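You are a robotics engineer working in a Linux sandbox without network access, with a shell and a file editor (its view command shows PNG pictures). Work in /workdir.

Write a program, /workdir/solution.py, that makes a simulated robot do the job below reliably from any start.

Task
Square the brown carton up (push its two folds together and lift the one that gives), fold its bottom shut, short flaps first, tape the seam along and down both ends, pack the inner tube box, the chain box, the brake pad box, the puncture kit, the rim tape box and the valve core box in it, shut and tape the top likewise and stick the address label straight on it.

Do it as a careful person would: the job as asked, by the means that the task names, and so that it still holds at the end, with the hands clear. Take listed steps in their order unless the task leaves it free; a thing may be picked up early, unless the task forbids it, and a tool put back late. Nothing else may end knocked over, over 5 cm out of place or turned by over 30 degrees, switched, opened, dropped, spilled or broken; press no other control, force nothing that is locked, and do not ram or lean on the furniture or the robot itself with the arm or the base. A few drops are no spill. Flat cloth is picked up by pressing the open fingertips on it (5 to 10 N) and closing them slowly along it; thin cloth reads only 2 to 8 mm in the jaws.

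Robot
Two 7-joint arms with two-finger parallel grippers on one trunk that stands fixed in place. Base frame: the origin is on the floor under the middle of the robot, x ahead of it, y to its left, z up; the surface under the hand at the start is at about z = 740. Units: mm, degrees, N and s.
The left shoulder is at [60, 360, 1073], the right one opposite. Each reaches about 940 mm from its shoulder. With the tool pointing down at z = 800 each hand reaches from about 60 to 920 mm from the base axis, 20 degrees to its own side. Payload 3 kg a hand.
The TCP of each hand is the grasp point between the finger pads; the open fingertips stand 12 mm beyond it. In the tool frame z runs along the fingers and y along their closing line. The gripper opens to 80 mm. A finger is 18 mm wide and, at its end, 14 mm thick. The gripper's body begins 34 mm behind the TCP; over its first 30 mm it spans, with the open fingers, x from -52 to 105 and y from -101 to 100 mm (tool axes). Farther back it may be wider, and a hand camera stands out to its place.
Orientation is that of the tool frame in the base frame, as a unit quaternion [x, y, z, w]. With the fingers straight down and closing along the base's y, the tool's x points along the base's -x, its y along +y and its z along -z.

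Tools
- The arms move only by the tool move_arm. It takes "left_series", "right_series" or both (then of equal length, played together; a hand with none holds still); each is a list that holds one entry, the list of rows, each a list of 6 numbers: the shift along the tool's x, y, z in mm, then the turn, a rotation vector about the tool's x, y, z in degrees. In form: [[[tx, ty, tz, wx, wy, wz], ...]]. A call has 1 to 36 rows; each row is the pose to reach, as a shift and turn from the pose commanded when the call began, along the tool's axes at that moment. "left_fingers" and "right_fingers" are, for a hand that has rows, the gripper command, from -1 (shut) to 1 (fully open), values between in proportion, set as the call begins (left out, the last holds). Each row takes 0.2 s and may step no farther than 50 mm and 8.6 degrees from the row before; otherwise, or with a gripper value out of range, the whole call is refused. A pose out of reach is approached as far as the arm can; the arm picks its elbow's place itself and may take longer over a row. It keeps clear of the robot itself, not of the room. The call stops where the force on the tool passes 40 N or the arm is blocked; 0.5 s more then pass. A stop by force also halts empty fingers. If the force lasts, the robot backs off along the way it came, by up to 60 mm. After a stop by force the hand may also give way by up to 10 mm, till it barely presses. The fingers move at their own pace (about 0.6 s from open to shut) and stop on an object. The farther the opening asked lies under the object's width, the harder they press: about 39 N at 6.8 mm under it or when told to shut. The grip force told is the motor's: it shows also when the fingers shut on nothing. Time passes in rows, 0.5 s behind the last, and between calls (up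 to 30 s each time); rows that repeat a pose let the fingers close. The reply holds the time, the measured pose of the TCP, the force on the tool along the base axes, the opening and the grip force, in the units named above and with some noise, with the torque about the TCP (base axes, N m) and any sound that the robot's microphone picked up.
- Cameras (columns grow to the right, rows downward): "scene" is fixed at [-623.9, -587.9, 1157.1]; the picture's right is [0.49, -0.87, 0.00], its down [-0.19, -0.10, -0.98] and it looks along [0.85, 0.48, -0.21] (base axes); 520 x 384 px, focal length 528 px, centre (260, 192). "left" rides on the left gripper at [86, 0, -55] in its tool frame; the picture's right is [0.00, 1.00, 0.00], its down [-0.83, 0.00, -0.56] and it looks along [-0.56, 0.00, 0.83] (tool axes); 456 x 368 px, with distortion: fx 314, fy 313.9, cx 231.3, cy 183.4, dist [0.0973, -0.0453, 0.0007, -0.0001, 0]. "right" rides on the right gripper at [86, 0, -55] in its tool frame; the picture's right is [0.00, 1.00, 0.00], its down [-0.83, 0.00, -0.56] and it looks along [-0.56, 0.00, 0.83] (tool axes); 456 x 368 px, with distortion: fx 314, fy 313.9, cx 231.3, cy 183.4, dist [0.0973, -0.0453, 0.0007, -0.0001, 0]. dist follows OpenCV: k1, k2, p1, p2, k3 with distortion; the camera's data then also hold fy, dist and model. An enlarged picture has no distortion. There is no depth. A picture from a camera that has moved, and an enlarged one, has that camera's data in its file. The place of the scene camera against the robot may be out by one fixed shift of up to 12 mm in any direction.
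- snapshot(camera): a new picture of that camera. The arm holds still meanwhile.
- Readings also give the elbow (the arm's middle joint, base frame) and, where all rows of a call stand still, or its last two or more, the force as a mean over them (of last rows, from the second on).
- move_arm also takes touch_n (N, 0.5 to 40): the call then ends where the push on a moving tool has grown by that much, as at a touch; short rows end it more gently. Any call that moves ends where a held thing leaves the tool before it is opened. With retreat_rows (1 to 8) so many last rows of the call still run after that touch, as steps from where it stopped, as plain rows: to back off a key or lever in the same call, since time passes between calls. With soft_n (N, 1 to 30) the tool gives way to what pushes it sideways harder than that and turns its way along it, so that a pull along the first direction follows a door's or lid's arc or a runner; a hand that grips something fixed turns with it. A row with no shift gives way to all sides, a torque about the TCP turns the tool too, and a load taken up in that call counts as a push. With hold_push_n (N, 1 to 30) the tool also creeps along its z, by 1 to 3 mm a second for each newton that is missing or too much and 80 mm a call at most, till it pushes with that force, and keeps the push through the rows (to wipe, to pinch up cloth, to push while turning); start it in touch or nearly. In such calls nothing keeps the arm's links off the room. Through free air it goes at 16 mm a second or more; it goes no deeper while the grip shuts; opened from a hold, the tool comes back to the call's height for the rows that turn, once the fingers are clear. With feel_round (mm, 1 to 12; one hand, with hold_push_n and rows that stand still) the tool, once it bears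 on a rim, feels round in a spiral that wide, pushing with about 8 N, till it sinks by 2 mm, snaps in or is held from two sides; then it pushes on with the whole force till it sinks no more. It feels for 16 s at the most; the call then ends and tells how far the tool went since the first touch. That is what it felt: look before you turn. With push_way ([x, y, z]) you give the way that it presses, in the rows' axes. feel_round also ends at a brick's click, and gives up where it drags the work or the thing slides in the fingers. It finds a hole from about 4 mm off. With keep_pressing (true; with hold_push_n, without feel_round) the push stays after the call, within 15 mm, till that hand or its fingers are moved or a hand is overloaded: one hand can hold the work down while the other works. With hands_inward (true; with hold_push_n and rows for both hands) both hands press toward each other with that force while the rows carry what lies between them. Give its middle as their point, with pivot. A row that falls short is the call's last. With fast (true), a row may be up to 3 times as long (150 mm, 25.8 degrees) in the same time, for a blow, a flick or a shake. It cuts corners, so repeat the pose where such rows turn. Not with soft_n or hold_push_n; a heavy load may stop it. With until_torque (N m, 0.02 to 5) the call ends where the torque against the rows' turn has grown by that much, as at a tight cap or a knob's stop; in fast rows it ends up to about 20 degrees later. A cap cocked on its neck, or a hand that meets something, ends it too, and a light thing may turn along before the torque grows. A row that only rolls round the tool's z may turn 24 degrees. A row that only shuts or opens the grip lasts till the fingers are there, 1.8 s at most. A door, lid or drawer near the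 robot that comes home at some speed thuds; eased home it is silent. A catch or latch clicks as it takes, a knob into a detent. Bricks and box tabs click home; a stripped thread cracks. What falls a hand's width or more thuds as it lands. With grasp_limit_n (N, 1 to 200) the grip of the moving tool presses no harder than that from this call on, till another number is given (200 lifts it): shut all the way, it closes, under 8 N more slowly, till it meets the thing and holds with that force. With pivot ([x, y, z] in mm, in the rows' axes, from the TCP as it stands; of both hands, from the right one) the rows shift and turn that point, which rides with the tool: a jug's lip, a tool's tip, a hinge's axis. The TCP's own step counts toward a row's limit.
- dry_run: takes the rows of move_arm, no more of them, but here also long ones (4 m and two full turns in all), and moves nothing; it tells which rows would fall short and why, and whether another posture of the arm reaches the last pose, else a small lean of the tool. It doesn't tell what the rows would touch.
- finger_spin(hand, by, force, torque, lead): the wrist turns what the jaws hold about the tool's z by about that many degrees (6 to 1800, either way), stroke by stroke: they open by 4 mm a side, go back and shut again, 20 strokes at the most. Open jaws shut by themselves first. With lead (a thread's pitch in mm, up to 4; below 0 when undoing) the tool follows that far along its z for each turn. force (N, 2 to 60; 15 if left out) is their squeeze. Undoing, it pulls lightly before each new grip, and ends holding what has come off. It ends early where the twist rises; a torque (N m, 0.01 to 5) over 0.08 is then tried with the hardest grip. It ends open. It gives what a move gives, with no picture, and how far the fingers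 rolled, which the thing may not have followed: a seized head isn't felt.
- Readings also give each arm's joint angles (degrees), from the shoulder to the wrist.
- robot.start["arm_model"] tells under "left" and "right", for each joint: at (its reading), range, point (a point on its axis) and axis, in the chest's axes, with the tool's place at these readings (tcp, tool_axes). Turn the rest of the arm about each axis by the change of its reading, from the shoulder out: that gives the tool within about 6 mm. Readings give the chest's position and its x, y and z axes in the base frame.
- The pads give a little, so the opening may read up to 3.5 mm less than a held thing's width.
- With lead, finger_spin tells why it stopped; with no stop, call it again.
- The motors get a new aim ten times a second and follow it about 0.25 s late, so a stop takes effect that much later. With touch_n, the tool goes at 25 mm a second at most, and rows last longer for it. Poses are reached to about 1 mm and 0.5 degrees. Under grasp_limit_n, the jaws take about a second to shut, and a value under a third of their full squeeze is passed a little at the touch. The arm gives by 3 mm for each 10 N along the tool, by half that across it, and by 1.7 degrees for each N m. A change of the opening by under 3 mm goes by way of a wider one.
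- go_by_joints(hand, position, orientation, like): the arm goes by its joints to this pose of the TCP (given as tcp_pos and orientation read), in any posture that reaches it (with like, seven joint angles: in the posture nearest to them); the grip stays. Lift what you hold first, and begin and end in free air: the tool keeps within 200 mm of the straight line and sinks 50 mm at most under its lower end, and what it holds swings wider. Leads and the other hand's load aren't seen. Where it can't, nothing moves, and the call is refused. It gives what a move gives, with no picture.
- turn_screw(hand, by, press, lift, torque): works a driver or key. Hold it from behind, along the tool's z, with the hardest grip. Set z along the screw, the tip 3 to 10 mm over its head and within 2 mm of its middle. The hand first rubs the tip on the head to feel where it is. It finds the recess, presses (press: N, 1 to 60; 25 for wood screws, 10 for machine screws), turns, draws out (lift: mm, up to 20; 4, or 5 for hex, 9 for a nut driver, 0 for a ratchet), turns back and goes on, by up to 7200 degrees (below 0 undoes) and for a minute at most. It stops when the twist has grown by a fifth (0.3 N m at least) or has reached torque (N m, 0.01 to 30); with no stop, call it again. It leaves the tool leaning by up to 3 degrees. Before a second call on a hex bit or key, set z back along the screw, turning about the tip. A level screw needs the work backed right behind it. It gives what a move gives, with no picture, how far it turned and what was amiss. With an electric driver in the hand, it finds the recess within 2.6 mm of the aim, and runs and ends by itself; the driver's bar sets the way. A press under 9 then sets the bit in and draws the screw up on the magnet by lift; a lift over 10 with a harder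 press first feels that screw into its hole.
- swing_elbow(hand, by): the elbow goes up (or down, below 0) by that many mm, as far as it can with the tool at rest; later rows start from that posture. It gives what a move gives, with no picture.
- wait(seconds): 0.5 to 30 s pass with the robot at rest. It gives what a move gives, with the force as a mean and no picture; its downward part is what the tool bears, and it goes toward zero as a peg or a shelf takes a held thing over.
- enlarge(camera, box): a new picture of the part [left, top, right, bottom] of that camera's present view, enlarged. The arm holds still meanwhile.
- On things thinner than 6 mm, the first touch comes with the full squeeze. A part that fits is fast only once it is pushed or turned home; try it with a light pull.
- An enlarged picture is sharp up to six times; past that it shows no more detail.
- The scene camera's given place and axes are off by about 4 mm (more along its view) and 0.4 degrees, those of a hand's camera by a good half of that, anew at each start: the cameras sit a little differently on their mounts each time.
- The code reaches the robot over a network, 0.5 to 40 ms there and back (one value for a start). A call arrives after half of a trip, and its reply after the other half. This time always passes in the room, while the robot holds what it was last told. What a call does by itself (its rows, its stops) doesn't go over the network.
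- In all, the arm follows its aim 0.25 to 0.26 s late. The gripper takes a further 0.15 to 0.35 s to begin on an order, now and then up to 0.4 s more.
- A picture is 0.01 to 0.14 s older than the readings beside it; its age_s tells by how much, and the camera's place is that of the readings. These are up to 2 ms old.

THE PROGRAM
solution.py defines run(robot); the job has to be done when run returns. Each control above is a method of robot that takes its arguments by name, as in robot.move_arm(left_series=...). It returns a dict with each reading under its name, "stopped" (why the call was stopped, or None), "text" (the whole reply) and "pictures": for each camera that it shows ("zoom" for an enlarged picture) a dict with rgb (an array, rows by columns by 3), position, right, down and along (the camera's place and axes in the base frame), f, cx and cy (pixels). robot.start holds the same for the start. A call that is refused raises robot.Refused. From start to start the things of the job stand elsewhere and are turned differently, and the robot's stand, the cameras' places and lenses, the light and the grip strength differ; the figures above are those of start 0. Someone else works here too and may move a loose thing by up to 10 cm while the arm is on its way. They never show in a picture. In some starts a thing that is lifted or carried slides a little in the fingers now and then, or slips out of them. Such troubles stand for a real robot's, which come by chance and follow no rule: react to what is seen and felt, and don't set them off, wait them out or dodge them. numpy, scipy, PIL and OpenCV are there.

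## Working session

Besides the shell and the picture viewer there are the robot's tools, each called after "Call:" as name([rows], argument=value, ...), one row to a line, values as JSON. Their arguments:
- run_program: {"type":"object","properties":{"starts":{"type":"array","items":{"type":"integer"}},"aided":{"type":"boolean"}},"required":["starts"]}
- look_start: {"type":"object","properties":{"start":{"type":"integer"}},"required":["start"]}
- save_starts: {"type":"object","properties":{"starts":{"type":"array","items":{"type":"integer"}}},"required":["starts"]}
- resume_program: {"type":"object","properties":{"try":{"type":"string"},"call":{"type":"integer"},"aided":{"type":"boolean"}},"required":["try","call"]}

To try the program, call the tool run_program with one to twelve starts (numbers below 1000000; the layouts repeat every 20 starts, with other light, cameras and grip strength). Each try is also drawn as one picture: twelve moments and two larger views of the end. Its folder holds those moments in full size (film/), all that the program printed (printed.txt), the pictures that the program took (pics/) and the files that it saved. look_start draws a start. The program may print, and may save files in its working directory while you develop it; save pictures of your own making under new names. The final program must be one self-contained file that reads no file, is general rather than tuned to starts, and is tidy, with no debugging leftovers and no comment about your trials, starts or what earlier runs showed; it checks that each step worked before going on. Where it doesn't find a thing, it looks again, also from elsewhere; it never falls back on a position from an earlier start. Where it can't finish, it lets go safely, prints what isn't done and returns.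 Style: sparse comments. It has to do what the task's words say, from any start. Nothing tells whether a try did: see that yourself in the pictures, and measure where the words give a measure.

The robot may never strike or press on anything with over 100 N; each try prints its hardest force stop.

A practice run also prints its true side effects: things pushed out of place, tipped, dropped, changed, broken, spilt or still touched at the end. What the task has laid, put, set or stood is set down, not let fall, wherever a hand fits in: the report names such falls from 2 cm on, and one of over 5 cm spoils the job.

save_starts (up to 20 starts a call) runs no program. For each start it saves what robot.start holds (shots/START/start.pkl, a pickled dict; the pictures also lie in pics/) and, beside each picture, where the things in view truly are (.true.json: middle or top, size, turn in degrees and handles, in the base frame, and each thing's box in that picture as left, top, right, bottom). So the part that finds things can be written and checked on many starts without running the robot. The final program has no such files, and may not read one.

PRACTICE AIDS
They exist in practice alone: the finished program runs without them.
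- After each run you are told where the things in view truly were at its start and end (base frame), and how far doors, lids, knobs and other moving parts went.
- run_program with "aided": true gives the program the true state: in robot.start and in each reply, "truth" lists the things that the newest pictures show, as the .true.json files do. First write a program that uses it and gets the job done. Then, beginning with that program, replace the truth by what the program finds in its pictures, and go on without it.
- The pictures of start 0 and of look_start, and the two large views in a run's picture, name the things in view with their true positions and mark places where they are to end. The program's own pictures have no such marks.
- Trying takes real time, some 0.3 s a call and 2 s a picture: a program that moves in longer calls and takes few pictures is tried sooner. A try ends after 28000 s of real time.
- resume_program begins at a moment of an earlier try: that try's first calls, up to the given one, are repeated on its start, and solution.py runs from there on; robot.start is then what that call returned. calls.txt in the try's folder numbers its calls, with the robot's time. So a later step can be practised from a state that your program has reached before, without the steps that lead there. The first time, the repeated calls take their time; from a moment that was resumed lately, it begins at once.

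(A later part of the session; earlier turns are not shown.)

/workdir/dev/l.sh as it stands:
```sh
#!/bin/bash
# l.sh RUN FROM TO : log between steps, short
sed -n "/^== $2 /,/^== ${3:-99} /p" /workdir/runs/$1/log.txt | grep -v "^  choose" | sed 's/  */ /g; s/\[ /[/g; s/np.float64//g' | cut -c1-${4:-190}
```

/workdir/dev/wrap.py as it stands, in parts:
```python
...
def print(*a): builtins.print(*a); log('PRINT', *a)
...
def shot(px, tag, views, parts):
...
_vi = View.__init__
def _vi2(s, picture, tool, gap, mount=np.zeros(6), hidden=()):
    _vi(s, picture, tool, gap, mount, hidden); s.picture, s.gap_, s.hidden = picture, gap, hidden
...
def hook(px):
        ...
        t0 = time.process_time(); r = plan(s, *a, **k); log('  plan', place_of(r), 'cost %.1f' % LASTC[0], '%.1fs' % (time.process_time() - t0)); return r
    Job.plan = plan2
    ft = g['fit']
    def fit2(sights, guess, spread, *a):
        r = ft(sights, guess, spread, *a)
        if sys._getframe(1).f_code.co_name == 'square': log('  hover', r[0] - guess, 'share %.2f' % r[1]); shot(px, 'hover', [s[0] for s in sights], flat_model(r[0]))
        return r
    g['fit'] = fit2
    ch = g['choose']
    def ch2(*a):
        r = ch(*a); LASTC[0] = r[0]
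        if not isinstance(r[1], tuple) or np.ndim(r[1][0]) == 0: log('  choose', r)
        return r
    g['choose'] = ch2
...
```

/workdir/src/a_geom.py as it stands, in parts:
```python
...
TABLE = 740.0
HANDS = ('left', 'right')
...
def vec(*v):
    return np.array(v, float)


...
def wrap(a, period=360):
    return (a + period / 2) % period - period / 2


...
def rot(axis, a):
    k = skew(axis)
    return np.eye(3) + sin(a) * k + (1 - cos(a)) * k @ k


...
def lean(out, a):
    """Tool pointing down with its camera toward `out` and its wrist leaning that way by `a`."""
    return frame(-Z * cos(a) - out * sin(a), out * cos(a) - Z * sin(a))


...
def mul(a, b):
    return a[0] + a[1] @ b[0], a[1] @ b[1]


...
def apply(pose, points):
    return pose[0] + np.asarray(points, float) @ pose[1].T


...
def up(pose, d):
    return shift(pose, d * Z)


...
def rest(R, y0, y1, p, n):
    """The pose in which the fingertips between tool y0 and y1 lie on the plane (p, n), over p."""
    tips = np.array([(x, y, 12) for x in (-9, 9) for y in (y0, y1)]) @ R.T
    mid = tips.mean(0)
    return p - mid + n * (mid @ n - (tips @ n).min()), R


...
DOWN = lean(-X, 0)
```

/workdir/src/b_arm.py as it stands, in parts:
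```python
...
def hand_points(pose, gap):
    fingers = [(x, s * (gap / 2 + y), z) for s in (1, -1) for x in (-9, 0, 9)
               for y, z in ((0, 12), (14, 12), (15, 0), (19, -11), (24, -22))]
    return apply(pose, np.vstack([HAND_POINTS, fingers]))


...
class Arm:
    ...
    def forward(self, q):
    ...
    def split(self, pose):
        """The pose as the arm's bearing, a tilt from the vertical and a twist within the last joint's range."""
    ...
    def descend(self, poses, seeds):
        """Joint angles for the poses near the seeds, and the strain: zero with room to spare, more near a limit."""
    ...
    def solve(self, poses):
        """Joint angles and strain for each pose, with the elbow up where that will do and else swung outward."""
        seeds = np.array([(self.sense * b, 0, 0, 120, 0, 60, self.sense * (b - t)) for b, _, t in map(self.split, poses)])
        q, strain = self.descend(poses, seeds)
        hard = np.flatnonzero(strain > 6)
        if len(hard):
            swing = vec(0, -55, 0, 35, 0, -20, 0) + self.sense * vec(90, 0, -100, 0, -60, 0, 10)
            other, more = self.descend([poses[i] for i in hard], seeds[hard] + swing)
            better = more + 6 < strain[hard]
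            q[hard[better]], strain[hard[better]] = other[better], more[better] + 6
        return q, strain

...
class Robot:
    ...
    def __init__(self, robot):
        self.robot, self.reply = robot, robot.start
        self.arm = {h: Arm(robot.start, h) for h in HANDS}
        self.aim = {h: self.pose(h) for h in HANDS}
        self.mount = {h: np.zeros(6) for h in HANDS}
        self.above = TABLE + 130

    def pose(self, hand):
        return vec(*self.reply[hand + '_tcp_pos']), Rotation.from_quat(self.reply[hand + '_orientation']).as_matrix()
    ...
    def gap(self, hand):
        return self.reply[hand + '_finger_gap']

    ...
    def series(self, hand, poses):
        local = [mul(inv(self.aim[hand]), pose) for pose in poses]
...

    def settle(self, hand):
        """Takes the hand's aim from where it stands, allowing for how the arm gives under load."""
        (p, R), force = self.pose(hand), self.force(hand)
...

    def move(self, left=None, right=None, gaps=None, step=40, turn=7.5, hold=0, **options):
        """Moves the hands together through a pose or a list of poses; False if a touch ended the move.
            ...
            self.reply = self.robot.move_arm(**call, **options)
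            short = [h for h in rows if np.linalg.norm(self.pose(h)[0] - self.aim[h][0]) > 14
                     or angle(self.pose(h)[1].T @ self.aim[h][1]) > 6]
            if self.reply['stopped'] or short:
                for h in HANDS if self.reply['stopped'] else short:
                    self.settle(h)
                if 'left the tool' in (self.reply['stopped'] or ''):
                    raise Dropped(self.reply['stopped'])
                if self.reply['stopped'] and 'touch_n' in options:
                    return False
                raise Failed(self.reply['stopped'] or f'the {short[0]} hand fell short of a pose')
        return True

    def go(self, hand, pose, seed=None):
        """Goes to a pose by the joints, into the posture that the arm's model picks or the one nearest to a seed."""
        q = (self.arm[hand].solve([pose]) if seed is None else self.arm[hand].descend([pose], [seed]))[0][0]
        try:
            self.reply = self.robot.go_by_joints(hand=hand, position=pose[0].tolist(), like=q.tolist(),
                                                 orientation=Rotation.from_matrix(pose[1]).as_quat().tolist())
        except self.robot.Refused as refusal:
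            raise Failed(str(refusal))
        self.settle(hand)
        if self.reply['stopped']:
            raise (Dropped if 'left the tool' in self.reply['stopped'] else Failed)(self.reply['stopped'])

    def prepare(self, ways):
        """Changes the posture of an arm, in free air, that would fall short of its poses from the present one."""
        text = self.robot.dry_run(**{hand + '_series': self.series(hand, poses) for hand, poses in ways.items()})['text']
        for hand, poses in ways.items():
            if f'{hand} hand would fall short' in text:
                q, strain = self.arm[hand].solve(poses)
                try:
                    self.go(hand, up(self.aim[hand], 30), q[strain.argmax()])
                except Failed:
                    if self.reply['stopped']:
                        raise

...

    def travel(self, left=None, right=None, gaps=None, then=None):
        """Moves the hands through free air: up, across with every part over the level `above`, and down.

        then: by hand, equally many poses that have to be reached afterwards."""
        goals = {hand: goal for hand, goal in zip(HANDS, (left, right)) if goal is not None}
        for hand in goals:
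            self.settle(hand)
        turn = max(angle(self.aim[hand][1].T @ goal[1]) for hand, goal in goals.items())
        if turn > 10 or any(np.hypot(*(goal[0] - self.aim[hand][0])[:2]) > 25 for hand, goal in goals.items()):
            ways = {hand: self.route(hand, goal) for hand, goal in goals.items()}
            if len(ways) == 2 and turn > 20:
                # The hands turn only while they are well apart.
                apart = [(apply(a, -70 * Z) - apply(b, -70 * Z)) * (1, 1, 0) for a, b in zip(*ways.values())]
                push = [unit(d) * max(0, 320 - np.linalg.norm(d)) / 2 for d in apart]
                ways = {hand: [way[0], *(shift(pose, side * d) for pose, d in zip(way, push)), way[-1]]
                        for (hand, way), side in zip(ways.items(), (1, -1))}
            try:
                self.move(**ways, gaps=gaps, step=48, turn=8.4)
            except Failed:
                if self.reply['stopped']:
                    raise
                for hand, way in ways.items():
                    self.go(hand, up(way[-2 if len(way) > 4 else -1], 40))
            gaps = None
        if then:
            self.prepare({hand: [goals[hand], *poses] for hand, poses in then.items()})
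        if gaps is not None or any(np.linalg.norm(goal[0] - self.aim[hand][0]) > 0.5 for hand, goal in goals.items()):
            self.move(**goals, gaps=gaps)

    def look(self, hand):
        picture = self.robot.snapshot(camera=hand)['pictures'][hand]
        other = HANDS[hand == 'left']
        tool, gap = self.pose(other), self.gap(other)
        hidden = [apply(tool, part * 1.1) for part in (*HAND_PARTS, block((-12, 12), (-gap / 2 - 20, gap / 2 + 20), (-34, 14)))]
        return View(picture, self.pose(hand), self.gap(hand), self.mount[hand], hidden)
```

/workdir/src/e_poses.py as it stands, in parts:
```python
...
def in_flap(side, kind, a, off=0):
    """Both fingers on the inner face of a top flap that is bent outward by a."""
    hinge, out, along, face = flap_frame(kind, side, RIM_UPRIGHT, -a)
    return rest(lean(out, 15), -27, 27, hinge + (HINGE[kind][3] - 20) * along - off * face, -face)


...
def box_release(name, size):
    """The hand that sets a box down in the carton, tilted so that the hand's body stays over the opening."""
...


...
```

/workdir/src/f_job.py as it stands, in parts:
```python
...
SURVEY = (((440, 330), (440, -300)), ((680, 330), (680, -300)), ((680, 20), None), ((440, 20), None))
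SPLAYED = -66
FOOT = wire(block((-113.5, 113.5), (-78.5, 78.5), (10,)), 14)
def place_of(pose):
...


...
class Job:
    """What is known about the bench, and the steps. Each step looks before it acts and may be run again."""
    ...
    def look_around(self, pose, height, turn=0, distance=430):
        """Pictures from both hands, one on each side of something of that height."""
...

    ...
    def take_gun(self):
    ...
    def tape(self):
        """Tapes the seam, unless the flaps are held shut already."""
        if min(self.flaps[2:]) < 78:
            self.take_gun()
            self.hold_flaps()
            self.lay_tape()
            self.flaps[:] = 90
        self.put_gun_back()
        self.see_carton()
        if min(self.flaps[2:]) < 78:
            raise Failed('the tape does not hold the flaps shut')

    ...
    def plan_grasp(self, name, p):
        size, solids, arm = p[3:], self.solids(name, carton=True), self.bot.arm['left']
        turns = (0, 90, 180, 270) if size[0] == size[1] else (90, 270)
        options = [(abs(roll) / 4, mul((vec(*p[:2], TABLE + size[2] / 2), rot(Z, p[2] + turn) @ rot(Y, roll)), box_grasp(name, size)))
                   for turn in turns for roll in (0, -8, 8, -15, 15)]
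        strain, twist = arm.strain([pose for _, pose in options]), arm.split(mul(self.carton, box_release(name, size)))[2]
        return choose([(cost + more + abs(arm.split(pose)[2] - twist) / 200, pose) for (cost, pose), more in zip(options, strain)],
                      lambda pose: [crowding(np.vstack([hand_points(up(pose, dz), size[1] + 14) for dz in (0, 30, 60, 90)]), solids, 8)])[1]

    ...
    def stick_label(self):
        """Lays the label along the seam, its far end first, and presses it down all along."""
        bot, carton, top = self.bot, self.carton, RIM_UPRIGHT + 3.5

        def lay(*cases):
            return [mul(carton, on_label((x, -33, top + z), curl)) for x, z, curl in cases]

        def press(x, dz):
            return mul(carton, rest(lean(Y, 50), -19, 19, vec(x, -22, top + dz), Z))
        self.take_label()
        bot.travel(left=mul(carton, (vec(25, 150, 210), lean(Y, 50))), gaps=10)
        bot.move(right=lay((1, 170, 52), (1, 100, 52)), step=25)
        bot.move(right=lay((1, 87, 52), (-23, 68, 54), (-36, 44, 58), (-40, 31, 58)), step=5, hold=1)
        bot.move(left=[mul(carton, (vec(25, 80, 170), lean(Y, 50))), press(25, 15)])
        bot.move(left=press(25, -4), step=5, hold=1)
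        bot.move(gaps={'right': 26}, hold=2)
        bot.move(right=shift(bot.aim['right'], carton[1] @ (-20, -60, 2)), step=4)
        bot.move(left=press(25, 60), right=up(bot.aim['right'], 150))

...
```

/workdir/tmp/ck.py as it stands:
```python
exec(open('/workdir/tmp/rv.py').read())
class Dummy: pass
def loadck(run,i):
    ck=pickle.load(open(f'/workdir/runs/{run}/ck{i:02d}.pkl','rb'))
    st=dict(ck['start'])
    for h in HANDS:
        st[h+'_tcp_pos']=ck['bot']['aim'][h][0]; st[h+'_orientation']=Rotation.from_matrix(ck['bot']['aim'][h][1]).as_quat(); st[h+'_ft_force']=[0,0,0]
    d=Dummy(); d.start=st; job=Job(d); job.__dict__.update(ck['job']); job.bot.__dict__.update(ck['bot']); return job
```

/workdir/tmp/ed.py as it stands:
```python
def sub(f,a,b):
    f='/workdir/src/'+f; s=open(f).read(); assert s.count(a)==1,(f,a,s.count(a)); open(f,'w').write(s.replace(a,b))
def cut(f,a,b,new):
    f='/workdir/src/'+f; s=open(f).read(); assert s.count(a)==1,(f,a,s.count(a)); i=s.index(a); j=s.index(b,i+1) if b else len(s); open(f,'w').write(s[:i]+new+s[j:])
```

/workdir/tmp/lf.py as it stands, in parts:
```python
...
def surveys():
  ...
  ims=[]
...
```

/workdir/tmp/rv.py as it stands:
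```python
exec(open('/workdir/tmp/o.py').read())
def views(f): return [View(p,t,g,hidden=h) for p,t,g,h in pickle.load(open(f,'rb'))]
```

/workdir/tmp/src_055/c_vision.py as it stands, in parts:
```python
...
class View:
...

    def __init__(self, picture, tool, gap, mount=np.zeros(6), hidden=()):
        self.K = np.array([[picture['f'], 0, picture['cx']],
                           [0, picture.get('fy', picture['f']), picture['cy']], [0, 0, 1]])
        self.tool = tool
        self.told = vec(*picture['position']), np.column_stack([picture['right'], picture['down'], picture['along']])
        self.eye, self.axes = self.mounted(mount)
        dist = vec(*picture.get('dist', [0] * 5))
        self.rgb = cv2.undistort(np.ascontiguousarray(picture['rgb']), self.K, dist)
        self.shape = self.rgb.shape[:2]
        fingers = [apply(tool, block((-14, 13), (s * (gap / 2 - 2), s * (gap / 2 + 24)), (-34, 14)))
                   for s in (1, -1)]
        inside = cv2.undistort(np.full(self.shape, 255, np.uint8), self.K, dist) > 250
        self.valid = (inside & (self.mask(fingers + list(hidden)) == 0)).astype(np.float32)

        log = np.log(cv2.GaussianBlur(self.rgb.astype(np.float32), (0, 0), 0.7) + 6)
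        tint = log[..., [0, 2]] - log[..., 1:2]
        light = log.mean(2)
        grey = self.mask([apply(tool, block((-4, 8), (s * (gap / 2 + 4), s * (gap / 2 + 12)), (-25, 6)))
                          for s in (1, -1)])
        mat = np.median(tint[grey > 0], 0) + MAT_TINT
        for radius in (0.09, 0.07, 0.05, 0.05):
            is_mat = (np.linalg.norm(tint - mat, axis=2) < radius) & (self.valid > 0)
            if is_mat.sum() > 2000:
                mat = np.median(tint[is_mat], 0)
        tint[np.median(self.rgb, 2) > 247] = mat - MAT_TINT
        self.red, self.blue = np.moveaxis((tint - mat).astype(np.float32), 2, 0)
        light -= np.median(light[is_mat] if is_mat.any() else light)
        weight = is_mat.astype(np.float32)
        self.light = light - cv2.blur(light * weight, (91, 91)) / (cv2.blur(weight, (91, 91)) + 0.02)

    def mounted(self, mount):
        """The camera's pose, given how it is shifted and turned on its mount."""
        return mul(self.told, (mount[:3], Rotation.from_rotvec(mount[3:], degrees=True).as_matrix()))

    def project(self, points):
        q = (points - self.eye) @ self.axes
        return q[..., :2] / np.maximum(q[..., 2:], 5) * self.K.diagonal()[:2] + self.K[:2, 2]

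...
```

```bash
cd /workdir && cat > tmp/t1.py <<'E'
exec(open('/workdir/tmp/ck.py').read())
job=loadck('058_start2',14); A=job.bot.arm['left']; B=job.bot.arm['right']
print(A.sense,B.sense,A.axes[0],B.axes[0],A.shoulder,B.shoulder)
for q in ([-22.6, -37.1, 1.3, 161.1, 1.0, 56.0, -22.1],[93,-55,-51,142,-39,81,-26],[-99,-42,113,164,83,44,17],[-24,-40,14,160,0,56,0]):
    p,R,pts,ax=A.forward(np.array([q],float)); print(q,p[0],'elbow',pts[0,3])
p,R,pts,ax=B.forward(np.array([[42,-31,-10,143,-4,66,-55]],float)); print(p[0],pts[0,3])
pose=job.bot.aim['left']; 
g=job.plan_grasp('chain box',job.goods['chain box']); print(g[0],g[1])
for dz in (0,20,45,100,213):
    q,s=A.solve([up(g,dz)]); print(dz,q[0],s,A.forward(q)[2][0,3])
    q,s=A.descend([up(g,dz)],[[93,-55,-90,170,-39,81,-26]]); print('   wrong',q[0],s,A.forward(q)[2][0,3])
    q,s=A.descend([up(g,dz)],[[-24,-40,14,160,0,56,0]]); print('   up',q[0],s,A.forward(q)[2][0,3])
E
python3 tmp/t1.py
```

```text
-1.0 1.0 [ 0.  0. -1.] [0. 0. 1.] [  60.2  359.8 1072.9] [  60.2 -360.2 1072.9]
[-22.6, -37.1, 1.3, 161.1, 1.0, 56.0, -22.1] [ 365.4  478.9 1021.4] elbow [ -54.4  310.1 1374.7]
[93, -55, -51, 142, -39, 81, -26] [ 391.1  173.7 1102.7] elbow [ 136.3  585.3 1296.6]
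[-99, -42, 113, 164, 83, 44, 17] [315.2 411.  766.4] elbow [ 172.1  139.2 1286.2]
[-24, -40, 14, 160, 0, 56, 0] [ 385.9  441.  1042.5] elbow [ -61.3  283.9 1366.5]
[ 393.9 -157.1 1111.7] [   0.6 -433.2 1385.6]
[312.9 415.4 767.8] [[-0.1 -1.  -0.1]
 [-1.   0.1 -0.1]
 [ 0.1  0.1 -1. ]]
0 [-99.3 -41.6 112.5 164.5  83.6  43.6  16.2] [6.1] [ 173.2  141.6 1288.2]
   wrong [ 107.7  -16.1 -137.8  168.1  -55.    15.1  108.4] [5.7] [ 157.3  482.4 1359.7]
   up [-24.6   9.3   9.2 172.4  -5.7   7.4  74.1] [23.3] [ 185.   402.4 1371.7]
20 [-94.1 -37.3 105.2 166.6  76.7  42.   20.2] [8.3] [ 154.6  157.1 1311.1]
   wrong [  99.1   -7.5 -122.   172.5  -28.6   14.2   89.5] [24.] [ 142.6  432.4 1380.5]
   up [-40.8   3.3  26.4 173.   -2.6  12.3  72. ] [81.5] [ 153.7  392.1 1384.2]
45 [-84.6 -36.3  93.7 168.8  69.3  43.7  25. ] [13.6] [ 124.3  161.6 1324.5]
   wrong [ 42.3  -8.8 -63.9 173.  -23.4  20.5  85.8] [115.6] [ 100.7  423.2 1390.8]
   up [-44.5  -5.7  36.4 173.   15.7  19.6  60.1] [158.6] [ 119.1  349.1 1394. ]
100 [-68.9 -45.7  73.6 170.7  59.1  56.3  30.6] [21.1] [  58.5  135.4 1310.3]
   wrong [ 19.9 -25.6 -42.9 173.  -28.3  37.8  89.4] [143.7] [   2.   440.7 1384. ]
   up [-40.5 -24.   36.  173.   26.5  37.4  52.9] [158.3] [  40.4  279.1 1388.8]
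213 [-59.9 -60.2  49.5 166.3  40.4  77.5  36.2] [7.7] [  -9.7  114.2 1276.6]
   wrong [  7.1 -45.4 -22.4 168.8 -15.5  64.2  83.9] [7.8] [-106.3  412.3 1349. ]
   up [-39.7 -47.5  29.3 168.3  23.   66.6  51.8] [6.2] [ -55.8  211.1 1339.6]
```

```bash
cd /workdir && cp -r src tmp/src_058 && python3 - <<'E'
exec(open('tmp/ed.py').read())
sub('b_arm.py','''with the elbow up where that will do and else swung outward."""''','''with the elbow up where that will do and else swung aside."""''')
sub('b_arm.py','''        self.mount = {h: np.zeros(6) for h in HANDS}
        self.above = TABLE + 130
''','''        self.above = TABLE + 130
        self.stuck = set()
''')
sub('b_arm.py','''                if self.reply['stopped'] and 'touch_n' in options:
                    return False
''','''                if self.reply['stopped'] and 'touch_n' in options:
                    return False
                if not self.reply['stopped']:
                    self.stuck.update(short)
''')
sub('b_arm.py','''        self.settle(hand)
        if self.reply['stopped']:
            raise (Dropped''','''        self.settle(hand)
        self.stuck.discard(hand)
        if self.reply['stopped']:
            raise (Dropped''')
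cut('b_arm.py','    def prepare(self, ways):','    def travel(','''    def lifted(self, pose, more=0):
        return up(pose, max(0, self.above + more - hand_points(pose, 80)[:, 2].min()))

    def prepare(self, ways):
        """Changes the posture of an arm, in free air, that has fallen short or would fall short of its poses."""
        text = self.robot.dry_run(**{hand + '_series': self.series(hand, poses) for hand, poses in ways.items()})['text']
        for hand, poses in ways.items():
            if hand in self.stuck or f'{hand} hand would fall short' in text:
                q, strain = self.arm[hand].solve(poses)
                try:
                    self.move(**{hand: self.lifted(self.aim[hand], 30)})
                    self.go(hand, self.aim[hand], q[strain.argmax()])
                except Failed:
                    if self.reply['stopped']:
                        raise

    def route(self, hand, goal):
        ends = [np.r_[pose[0], tilt, twist] for pose in (self.aim[hand], goal) for _, tilt, twist in [self.arm[hand].split(pose)]]
        return [self.lifted((v[:3], Rotation.from_rotvec(v[3:6]).as_matrix() @ rot(Z, v[6]) @ DOWN)) for v in np.linspace(*ends, 4)]

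''')
sub('b_arm.py','''                    self.go(hand, up(way[-2 if len(way) > 4 else -1], 40))
''','''                    self.go(hand, up(way[-2 if len(way) > 4 else -1], 40))
                self.move(**{hand: way[-1] for hand, way in ways.items()}, gaps=gaps)
''')
sub('b_arm.py','self.gap(hand), self.mount[hand], hidden)','self.gap(hand), hidden)')
sub('c_vision.py','gap, mount=np.zeros(6), hidden=()):','gap, hidden=()):')
sub('c_vision.py','''        self.tool = tool
        self.told = vec(*picture['position']), np.column_stack([picture['right'], picture['down'], picture['along']])
        self.eye, self.axes = self.mounted(mount)
''','''        self.eye = vec(*picture['position'])
        self.axes = np.column_stack([picture['right'], picture['down'], picture['along']])
''')
cut('c_vision.py','    def mounted(self, mount):','    def project(','')
sub('e_poses.py','return rest(lean(out, 15), -27, 27, hinge','return rest(lean(out, np.interp(a, (0, 40), (27, 15))), -27, 27, hinge')
sub('f_job.py','''        if min(self.flaps[2:]) < 78:
            self.take_gun()''','''        if min(self.flaps[2:]) < SHUT:
            self.take_gun()''')
sub('f_job.py','''        if min(self.flaps[2:]) < 78:
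            raise''','''        if min(self.flaps[2:]) < SHUT:
            raise''')
sub('f_job.py','SPLAYED = -66','SPLAYED, SHUT = -66, 64')
sub('f_job.py','''        strain, twist = arm.strain([pose for _, pose in options]), arm.split(mul(self.carton, box_release(name, size)))[2]
''','''        strain = arm.strain([up(pose, dz) for _, pose in options for dz in (0, 70)]).reshape(-1, 2).max(1)
        twist = arm.split(mul(self.carton, box_release(name, size)))[2]
''')
E
grep -n "mount\|\.tool\|told" src/*.py dev/*.py tmp/rv.py tmp/lf.py | head -20
```

```text
src/b_arm.py:72:        self.tool = vec(*model['tcp']) + chest, frame(tool[2], tool[0])
src/b_arm.py:82:        return R @ self.tool[0] + t, R @ self.tool[1], np.stack(points, 1), np.stack(axes, 1)
dev/wrap.py:39:    pickle.dump([(v.picture, v.tool, v.gap_, v.hidden) for v in views], open('v%03d_%s.pkl' % (px.n, tag), 'wb'))
dev/wrap.py:41:def _vi2(s, picture, tool, gap, mount=np.zeros(6), hidden=()):
dev/wrap.py:42:    _vi(s, picture, tool, gap, mount, hidden); s.picture, s.gap_, s.hidden = picture, gap, hidden
dev/wrap.py:100:                         'bot': {k: getattr(job.bot, k) for k in ('aim', 'above', 'mount')}}, open('ck%02d.pkl' % i, 'wb'))
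```

```bash
cd /workdir && python3 - <<'E'
s=open('dev/wrap.py').read()
s=s.replace("def _vi2(s, picture, tool, gap, mount=np.zeros(6), hidden=()):\n    _vi(s, picture, tool, gap, mount, hidden); s.picture, s.gap_, s.hidden = picture, gap, hidden","def _vi2(s, picture, tool, gap, hidden=()):\n    _vi(s, picture, tool, gap, hidden); s.picture, s.tool, s.gap_, s.hidden = picture, tool, gap, hidden")
s=s.replace("('aim', 'above', 'mount')","('aim', 'above')")
open('dev/wrap.py','w').write(s)
E
cat tmp/rv.py; grep -n "View(" tmp/lf.py dev/*.py; cat dev/mock.py dev/mock_more.py | head -80
```

```text
exec(open('/workdir/tmp/o.py').read())
def views(f): return [View(p,t,g,hidden=h) for p,t,g,h in pickle.load(open(f,'rb'))]
"""Runs solution.py against a kinematic mock with stubbed finders, to catch code errors."""
import warnings; warnings.simplefilter('ignore')
import sys,os,pickle,json,numpy as np
from scipy.spatial.transform import Rotation as Rot
os.makedirs('/tmp/mock',exist_ok=True); os.chdir('/tmp/mock')
G={}; exec(compile(open('/workdir/solution.py').read(),'solution.py','exec'),G)
lay=sys.argv[1] if len(sys.argv)>1 else '2'
T=json.load(open('/workdir/tmp/lays.json'))[lay]; vec=G['vec']
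class Mock:
    class Refused(Exception): pass
    def __init__(s):
        s.start=pickle.load(open('/workdir/shots/2/start.pkl','rb')); s.st={k:v for k,v in s.start.items() if k not in('pictures','arm_model','truth')}; s.st['stopped']=None; s.st['text']=''; s.rows=0; s.calls=0; s.pics=0
    def rep(s):
        s.calls+=1; d=np.array(s.st['left_tcp_pos'])-s.st['right_tcp_pos']; d/=np.linalg.norm(d)
        s.st['left_ft_force']=list(16*d); s.st['right_ft_force']=list(-12*d)
        fr=sys._getframe()
        while fr:
            if fr.f_code.co_name=='lay_tape':
                x=fr.f_locals.get('x',0); s.st['right_ft_force']=list(fr.f_locals['carton'][1]@vec(6*(110<x<128)-4*(-131<x<-110),0,8*(-110<x<110)))
            fr=fr.f_back
        return dict(s.st)
    def move_arm(s,left_series=None,right_series=None,left_fingers=None,right_fingers=None,**k):
        json.dumps([left_series,right_series,left_fingers,right_fingers,k])
        if left_series and right_series: assert len(left_series[0])==len(right_series[0])
        for h,ser,f in(('left',left_series,left_fingers),('right',right_series,right_fingers)):
            if not ser: assert f is None; continue
            r=np.array([[0]*6]+ser[0]); assert 2<=len(r)<=37
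            assert np.linalg.norm(np.diff(r[:,:3],axis=0),axis=1).max()<=50
            Rs=Rot.from_rotvec(r[:,3:],degrees=True); assert np.degrees((Rs[:-1].inv()*Rs[1:]).magnitude()).max()<=8.6
            R=Rot.from_quat(s.st[h+'_orientation']); s.st[h+'_tcp_pos']=list(s.st[h+'_tcp_pos']+R.apply(r[-1,:3])); s.st[h+'_orientation']=list((R*Rs[-1]).as_quat())
            if f is not None:
                g=40*(f+1); fr=sys._getframe()
                while fr and g<1:
                    if fr.f_code.co_name=='pick': g=fr.f_locals['width']
                    if 'size' in fr.f_locals and fr.f_code.co_name in('pack','take_box'): g=fr.f_locals['size'][1]-1
                    fr=fr.f_back
                s.st[h+'_finger_gap']=g
        s.rows+=len(r)-1; return s.rep()
    def go_by_joints(s,hand,position,orientation,like=None): s.st[hand+'_tcp_pos']=position; s.st[hand+'_orientation']=orientation; return s.rep()
    def wait(s,seconds): return s.rep()
    def snapshot(s,camera): s.pics+=1; return {'pictures':{camera:s.start['pictures'][camera]},'text':'','stopped':None}
t=T['brown carton inside']; g=T['red tape gun']; l=T['address label']
G.update(find_flat=lambda *a,**k:vec(*(vec(*t['top'])+45*G['heading'](t['yaw']+90))[:2],t['yaw']+90),
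 find_gun=lambda *a,**k:vec(*G['apply'](G['spot'](*g['centre'][:2],g['yaw']),(140,-48,0))[:2],g['yaw']),
 find_label=lambda *a,**k:vec(*l['centre'][:2],l['yaw']+90),find_leaflet=lambda *a,**k:None,find_edge=lambda *a:300.,
 find_box=lambda v,n,free,*a,**k:(free(vec(*T[n]['centre'][:2],0)),vec(*T[n]['centre'][:2],T[n]['yaw']))[1],
 find_tube=lambda v,near:vec(*near,0),find_carton=lambda v,rim,near,flaps:vec(*near,0,*flaps))
if os.path.exists('/workdir/dev/mock_more.py'): exec(open('/workdir/dev/mock_more.py').read())
if 'shot' in G: G['shot']=lambda *a:0; G['VERBOSE']=0
m=Mock(); G['run'](m); print('calls',m.calls,'rows',m.rows,'pics',m.pics)
if os.path.exists('log.txt'): os.system('grep -A3 -E "FAILED|DONE" log.txt | cut -c1-400; rm log.txt')
Mock.dry_run=lambda s,**k:{'text':'every row is in reach','stopped':None}
G['find_box']=lambda v,n,free,*a,**k:(free(vec(*T[n]['centre'][:2],0)),vec(*T[n]['centre'][:2],T[n]['yaw'],*G['GOODS'][n][0]))[1]
G['find_label']=lambda v,near=None,z=815:vec(*l['centre'][:2],l['yaw']+90) if z==815 else vec(*near)
G['fit']=lambda s,p,*a:(p,1)
```

```bash
cd /workdir && dev/l.sh 058_start5 21 99 200 | grep find_;  dev/l.sh 058_start1 21 99 200 | grep find_; dev/l.sh 058_start1 19 20 200 | cut -c1-150
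```

```text
 385 find_label [470.8 82.5 23.9] err [-3.2 0.5] -0.1 0.2s
 396 find_carton [469.6 120.7 23.5 -0.9 89.8 90. 82.5 82.8] err [3.0 2.7] 0.5 | C[504.0, 49.0, 792.0] y-157.0 t90 btf=90.2 bw=90.9 ftf=90.2 ltf=89.9 lw=89.1 rtf=89.9 rw=89.1 0.9s
 398 find_label [481.9 56.6 29.7] err [-1.1 -2.4] -0.3 0.2s
 409 find_carton [473.2 96.4 29.9 -1. 90. 90. 82.6 81.9] err [4.2 -0.1] -0.1 | C[515.0, 32.0, 792.0] y-150.0 t90 btf=90.1 bw=91.4 ftf=90.2 ltf=89.9 lw=88.6 rtf=89.9 rw=88.6 0.6s
== 19 tape the top (call 302, 522s)
 303 move 526s r [500 -349 961] F[0. -1.3 -0.3] g50 
 305 move 528s r [498 -346 880] F[0.1 0.1 -0.3] g50 
 306 find_gun [686.6 -379.1 0.5] err [0.2 1.6] 0.5 0.2s
 307 move 529s r [504 -346 817] F[-0.8 0.7 0.5] g50 
 308 move 530s r [504 -346 771] F[0. -0.1 1.1] g50 
 309 move 532s r [505 -346 773] F[1.2 -1.2 3.6] g24 T[-18 -4 8] 
 310 move 534s r [503 -348 832] F[-0.1 0.4 -4.4] g22 T[13 28 -2] 
 311 move 536s r [501 -348 1071] F[0.4 0.5 -3.7] g22 T[12 28 -1] 
 312 move 539s l [418 67 960] F[0.8 0.1 -0.9] g80 
 313 move 540s l [419 67 938] F[-0.5 0.7 -0.8] g80 
 314 move 540s l [418 69 912] F[-0.1 0.1 0.1] g80 
 315 move 542s l [419 68 897] F[0.3 1.7 1.7] g45 
 316 move 544s l [418 68 886] F[-1.5 1.8 3.1] g31 
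 317 move 545s l [420 67 873] F[-1.1 -0.1 4.3] g19 
 318 move 546s l [420 67 859] F[0.7 -0.3 5.8] g15 
 319 move 547s l [420 67 856] F[0.3 5.2 12.4] g15 
 320 move 552s r [671 94 1090] F[0.7 0.4 -4. ] g22 T[7 -5 11] 
 321 move 554s r [621 177 975] F[-0.1 -0.8 -4.4] g22 T[1 -6 7] 
 322 move 556s r [618 176 976] F[-0.2 -0.4 -4. ] g22 T[-1 -5 8] 
 323 move 556s r [616 175 974] F[0.4 0.4 -4.7] g22 T[-1 -3 12] 
 324 move 557s r [614 174 974] F[0.7 0.5 -3.5] g22 T[0 -3 1] 
 325 move 558s r [612 173 974] F[1.2 1.8 -4.2] g22 T[-1 -6 -16] 
 326 move 559s r [610 172 974] F[3. 1.2 -4.9] g22 T[-1 -2 -48] 
 327 move 560s r [608 172 974] F[3.5 2.5 -4.3] g22 T[1 -9 -67] 
 328 move 562s r [608 171 1027] F[3.3 1.4 -3.6] g22 T[1 -2 -50] 
 328 SOUND ['heard: snap, rip']
 329 move 564s r [600 167 1040] F[3. 2.1 -0.1] g22 T[0 -5 -46] 
 330 move 566s r [589 161 1041] F[1.7 0.5 2.6] g22 T[4 0 17] 
 331 move 567s r [578 155 1041] F[2.1 1.4 4.7] g22 T[-2 1 21] 
 332 move 568s r [568 149 1041] F[1.7 0.2 3.9] g22 T[-1 0 18] 
 333 move 572s l [457 162 899] F[0.6 -0.1 0.9] g15 
 334 move 573s l [456 163 859] F[-2.4 0.8 12.4] g50 
 335 move 575s r [536 132 1041] F[0.1 1.3 4.5] g22 T[1 -4 26] 
 336 move 578s r [474 95 1044] F[0.7 0.7 3.4] g22 T[-1 -2 -1] 
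 337 move 581s r [397 50 1037] F[1.4 -0.1 3.9] g22 T[1 -6 -37] 
 338 move 584s r [319 6 1015] F[-1.1 -1.6 -0.9] g22 T[2 -3 -11] 
 339 move 587s r [267 -24 985] F[-0.4 0.5 -0.4] g22 T[6 -5 -37] 
 340 move 591s r [239 -40 944] F[0.6 -1. -3.5] g22 T[2 3 29] 
 341 move 592s r [240 -38 945] F[0.3 -0.1 -3.7] g22 T[3 1 27] 
 342 move 593s r [242 -38 944] F[0.4 -0.1 -3.5] g22 T[2 0 30] 
 343 move 594s r [244 -37 945] F[0.4 0.5 -5.1] g22 T[1 -1 27] 
 344 move 595s r [244 -37 945] F[0.2 -0.3 -4.2] g22 T[3 0 28] 
 345 move 596s r [247 -36 945] F[-0.1 0.3 -4.8] g22 T[4 0 25] 
 346 move 597s r [248 -34 945] F[0. 0.8 -3.8] g22 T[4 0 29] 
 347 move 598s r [249 -34 946] F[0.5 -0.3 -3.9] g22 T[2 -2 26] 
 348 move 599s r [249 -34 945] F[-1.9 -0.8 -3.3] g22 T[1 2 45] 
 349 move 600s r [250 -33 945] F[-3.8 -0.6 -2. ] g22 T[2 -9 60] 
 350 move 600s r [251 -33 951] F[-2.6 -0.9 -4.5] g22 T[3 -10 69] 
 351 move 602s r [251 -32 946] F[-4.5 -2.6 -2.5] g22 T[1 -7 68] 
 352 move 603s r [251 -32 938] F[-2.9 -2.6 -2.2] g22 T[5 -8 64] 
 353 move 604s r [251 -33 930] F[-2.6 -2.1 -4.2] g22 T[-2 0 59] 
 354 move 605s r [251 -31 921] F[-4.2 -2.2 -3.3] g22 T[4 -9 67] 
 354 SOUND ['heard: snap, rip']
 355 move 606s r [251 -33 912] F[-2.3 -1.3 -3.6] g22 T[0 -5 63] 
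 356 move 608s r [264 -25 926] F[-3.4 -2.4 -4.3] g22 T[-1 -13 68] 
 357 move 609s r [278 -16 936] F[-1.8 -2.9 -4. ] g22 T[2 -6 72] 
 358 move 610s r [286 -11 944] F[-7.4 -3.4 -1.2] g22 T[-4 -12 66] 
 359 move 612s r [294 -7 951] F[-8.8 -4.2 1.1] g22 T[-10 -19 76] 
 360 move 613s r [303 -1 957] F[-8.1 -3.5 2.7] g23 T[-8 -9 71] 
 361 move 614s r [311 3 963] F[-8.4 -5.4 3.8] g23 T[-4 -12 78] 
 362 move 615s r [319 8 968] F[-10.7 -5.3 10.3] g23 T[-8 -15 70] 
 363 move 616s r [328 12 972] F[-9.1 -7.7 12.1] g24 T[2 -19 60] 
 364 move 618s r [307 0 965] F[0.4 -0.5 -4.4] g23 T[3 -3 13] 
 365 move 621s r [305 -2 1109] F[0.1 0.5 -4.7] g22 T[4 -4 13] 
 365 SOUND ['heard: snap']
 366 move 622s l [456 163 934] F[0.6 0.1 0. ] g50 
 367 move 624s l [472 261 1141] F[-0.7 -0.8 -0.8] g50 
 368 move 628s r [504 -349 1072] F[0.1 -0.3 -4.7] g22 T[12 27 -4] 
 370 move 630s r [503 -350 799] F[1. 0.2 -4.4] g22 T[12 28 -3] 
 371 move 632s l [472 260 1140] F[0.5 0.2 -0.2] g50 [-9, -26, 19, 133, 10, 71, -85] r [503 -348 782] F[-0.1 -0.3 -2.3] g22 T[2 11 0] [30, 22, -24, 147
 372 move 634s r [503 -348 782] F[0.2 0. -1.2] g55 
 373 move 635s r [503 -350 895] F[-0.1 -0.5 0.2] g55 
 374 move 638s l [473 261 1106] F[1.3 0.2 0.1] g80 r [474 -68 1102] F[-0.2 -0.1 -0.5] g80 
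 376 find_carton [473.2 95.5 29.9 -0.8 90. 90. 83. 82.7] err [4.6 -0.8] -0.1 | C[515.0, 32.0, 792.0] y-150.0 t90 btf=90.2 bw=91.4 ftf=90.2 ltf=89.9 lw
== 20 stick the label on (call 376, 638s)
```

```bash
cd /workdir && for r in 058_start1 058_start5 058_start8 058_start2; do echo $r; grep -B1 -E "SOUND|^== (6|19) " runs/$r/log.txt | grep -v "^--" | grep -v find_ | sed 's/  */ /g' | cut -c1-110 | awk '/SOUND/{print prev, $0} /^==/{print} {prev=$0}' | sed "s/SOUND//; s/heard: //" | head -24; done
```

```text
058_start1
== 6 tape the bottom (call 72, 127s)
 127 move 214s r [ 337 -165 1021] F[-4.4 -2.7 -2.9] g22 T[-5 -6 73]   127  ['snap']
== 19 tape the top (call 302, 522s)
 328 move 562s r [ 608 171 1027] F[ 3.3 1.4 -3.6] g22 T[ 1 -2 -50]   328  ['snap, rip']
 354 move 605s r [251 -31 921] F[-4.2 -2.2 -3.3] g22 T[ 4 -9 67]   354  ['snap, rip']
 365 move 621s r [ 305 -2 1109] F[ 0.1 0.5 -4.7] g22 T[ 4 -4 13]   365  ['snap']
058_start5
== 6 tape the bottom (call 72, 136s)
 127 move 223s r [ 283 -60 1019] F[-3. -2.2 -4.9] g22 T[-6 -5 79]   127  ['snap']
== 19 tape the top (call 294, 525s)
 320 move 567s r [ 618 180 1025] F[ 4.2 1.5 -4.5] g22 T[ 8 -1 -76]   320  ['snap, rip']
 341 move 605s r [234 12 921] F[-2.2 -1. -3.4] g22 T[ 0 8 59]   341  ['snap, rip']
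 352 move 620s r [ 299 40 1108] F[ 0. 0.2 -3.1] g22 T[ 2 -3 16]   352  ['snap']
058_start8
== 6 tape the bottom (call 72, 130s)
 124 move 214s r [ 316 3 1018] F[-6.3 -3.2 -0.4] g22 T[ 1 -9 66]   124  ['snap']
== 19 tape the top (call 306, 542s)
 332 move 580s r [ 674 142 1026] F[ 3.6 0.8 -3.8] g22 T[ 6 -5 -64]   332  ['snap, rip']
 357 move 622s r [280 20 920] F[-6.5 -1.4 -2.8] g22 T[ 0 0 78]   357  ['snap, rip']
 361 move 627s r [319 32 942] F[-7. -1.8 -2. ] g22 T[ 3 -11 63]   361  ['snap']
 405 move 693s r [ 674 142 1024] F[ 5.2 1.2 -4.7] g22 T[ 4 -6 -96]   405  ['snap, rip']
 430 move 735s r [281 19 921] F[-4.4 -1.1 -3.1] g22 T[-1 5 74]   430  ['snap, rip']
 434 move 741s r [321 31 944] F[-10. -4.4 0.6] g22 T[ 5 -9 90]   434  ['snap']
 500 move 846s r [282 18 920] F[-6.7 -2.2 -2. ] g22 T[ 6 1 85]   500  ['snap, rip']
 504 move 851s r [321 30 944] F[-8.5 -3. -0.2] g22 T[ 8 -4 84]   504  ['snap']
 547 move 916s r [ 676 142 1027] F[ 4.6 2. -5.2] g22 T[ 5 -1 -90]   547  ['snap, rip']
 571 move 957s r [280 19 924] F[-4.9 -1.5 -2.6] g22 T[ 5 13 69]   571  ['snap, rip']
 575 move 963s r [321 32 946] F[-4.8 -2.6 -2.7] g22 T[ 8 -3 88]   575  ['snap']
058_start2
== 6 tape the bottom (call 70, 125s)
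 125 move 211s r [ 246 64 1021] F[-4.7 -1.8 -3.6] g22 T[ -2 -11 84]   125  ['snap']
```

```bash
cd /workdir && python3 - <<'E'
exec(open('tmp/ed.py').read())
sub('f_job.py','(vec(25, 150, 210), lean(Y, 50))','(vec(37, 150, 210), lean(Y, 50))')
sub('f_job.py','lay((1, 170, 52), (1, 100, 52))','lay((13, 170, 52), (13, 100, 52))')
sub('f_job.py','lay((1, 87, 52), (-23, 68, 54), (-36, 44, 58), (-40, 31, 58))','lay((13, 87, 52), (-11, 68, 54), (-24, 44, 58), (-28, 31, 58))')
sub('f_job.py','(vec(25, 80, 170), lean(Y, 50))), press(25, 15)','(vec(37, 80, 170), lean(Y, 50))), press(37, 15)')
sub('f_job.py','press(25, -4)','press(37, -4)')
sub('f_job.py','press(25, 60)','press(37, 60)')
s=open('dev/wrap.py').read()
s=s.replace("    ch = g['choose']\n","""    tp = Job.tape
    def tape2(s):
        tp(s)
        vs = s.look_around(s.carton, s.rim, place_of(s.carton)[2] - 78, 400); shot(px, 'ends', vs, None)
        pickle.dump((s.carton, s.rim), open('v%03d_endspose.pkl' % px.n, 'wb'))
        ims = []
        for h, v, side in zip(HANDS, vs, (1, -1)):
            u = v.project(apply(s.carton, (side * 100, 0, s.rim - 40)))
            ims.append(px.enlarge(camera=h, box=[int(u[0] - 80), int(u[1] - 64), int(u[0] + 80), int(u[1] + 64)])['pictures']['zoom']['rgb'])
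        cv2.imwrite('z%03d.png' % px.n, np.hstack([cv2.resize(i, (456, 366)) for i in ims])[:, :, ::-1])
    Job.tape = tape2
    ch = g['choose']
""")
open('dev/wrap.py','w').write(s)
open('dev/mock_more.py','a').write("Mock.enlarge=lambda s,camera,box:{'pictures':{'zoom':s.start['pictures'][camera]},'text':'','stopped':None}\n")
E
python3 dev/b.py && python3 dev/mock.py 3
```

```text
DONE 392 0.0
end 
calls 306 rows 2232 pics 58
```

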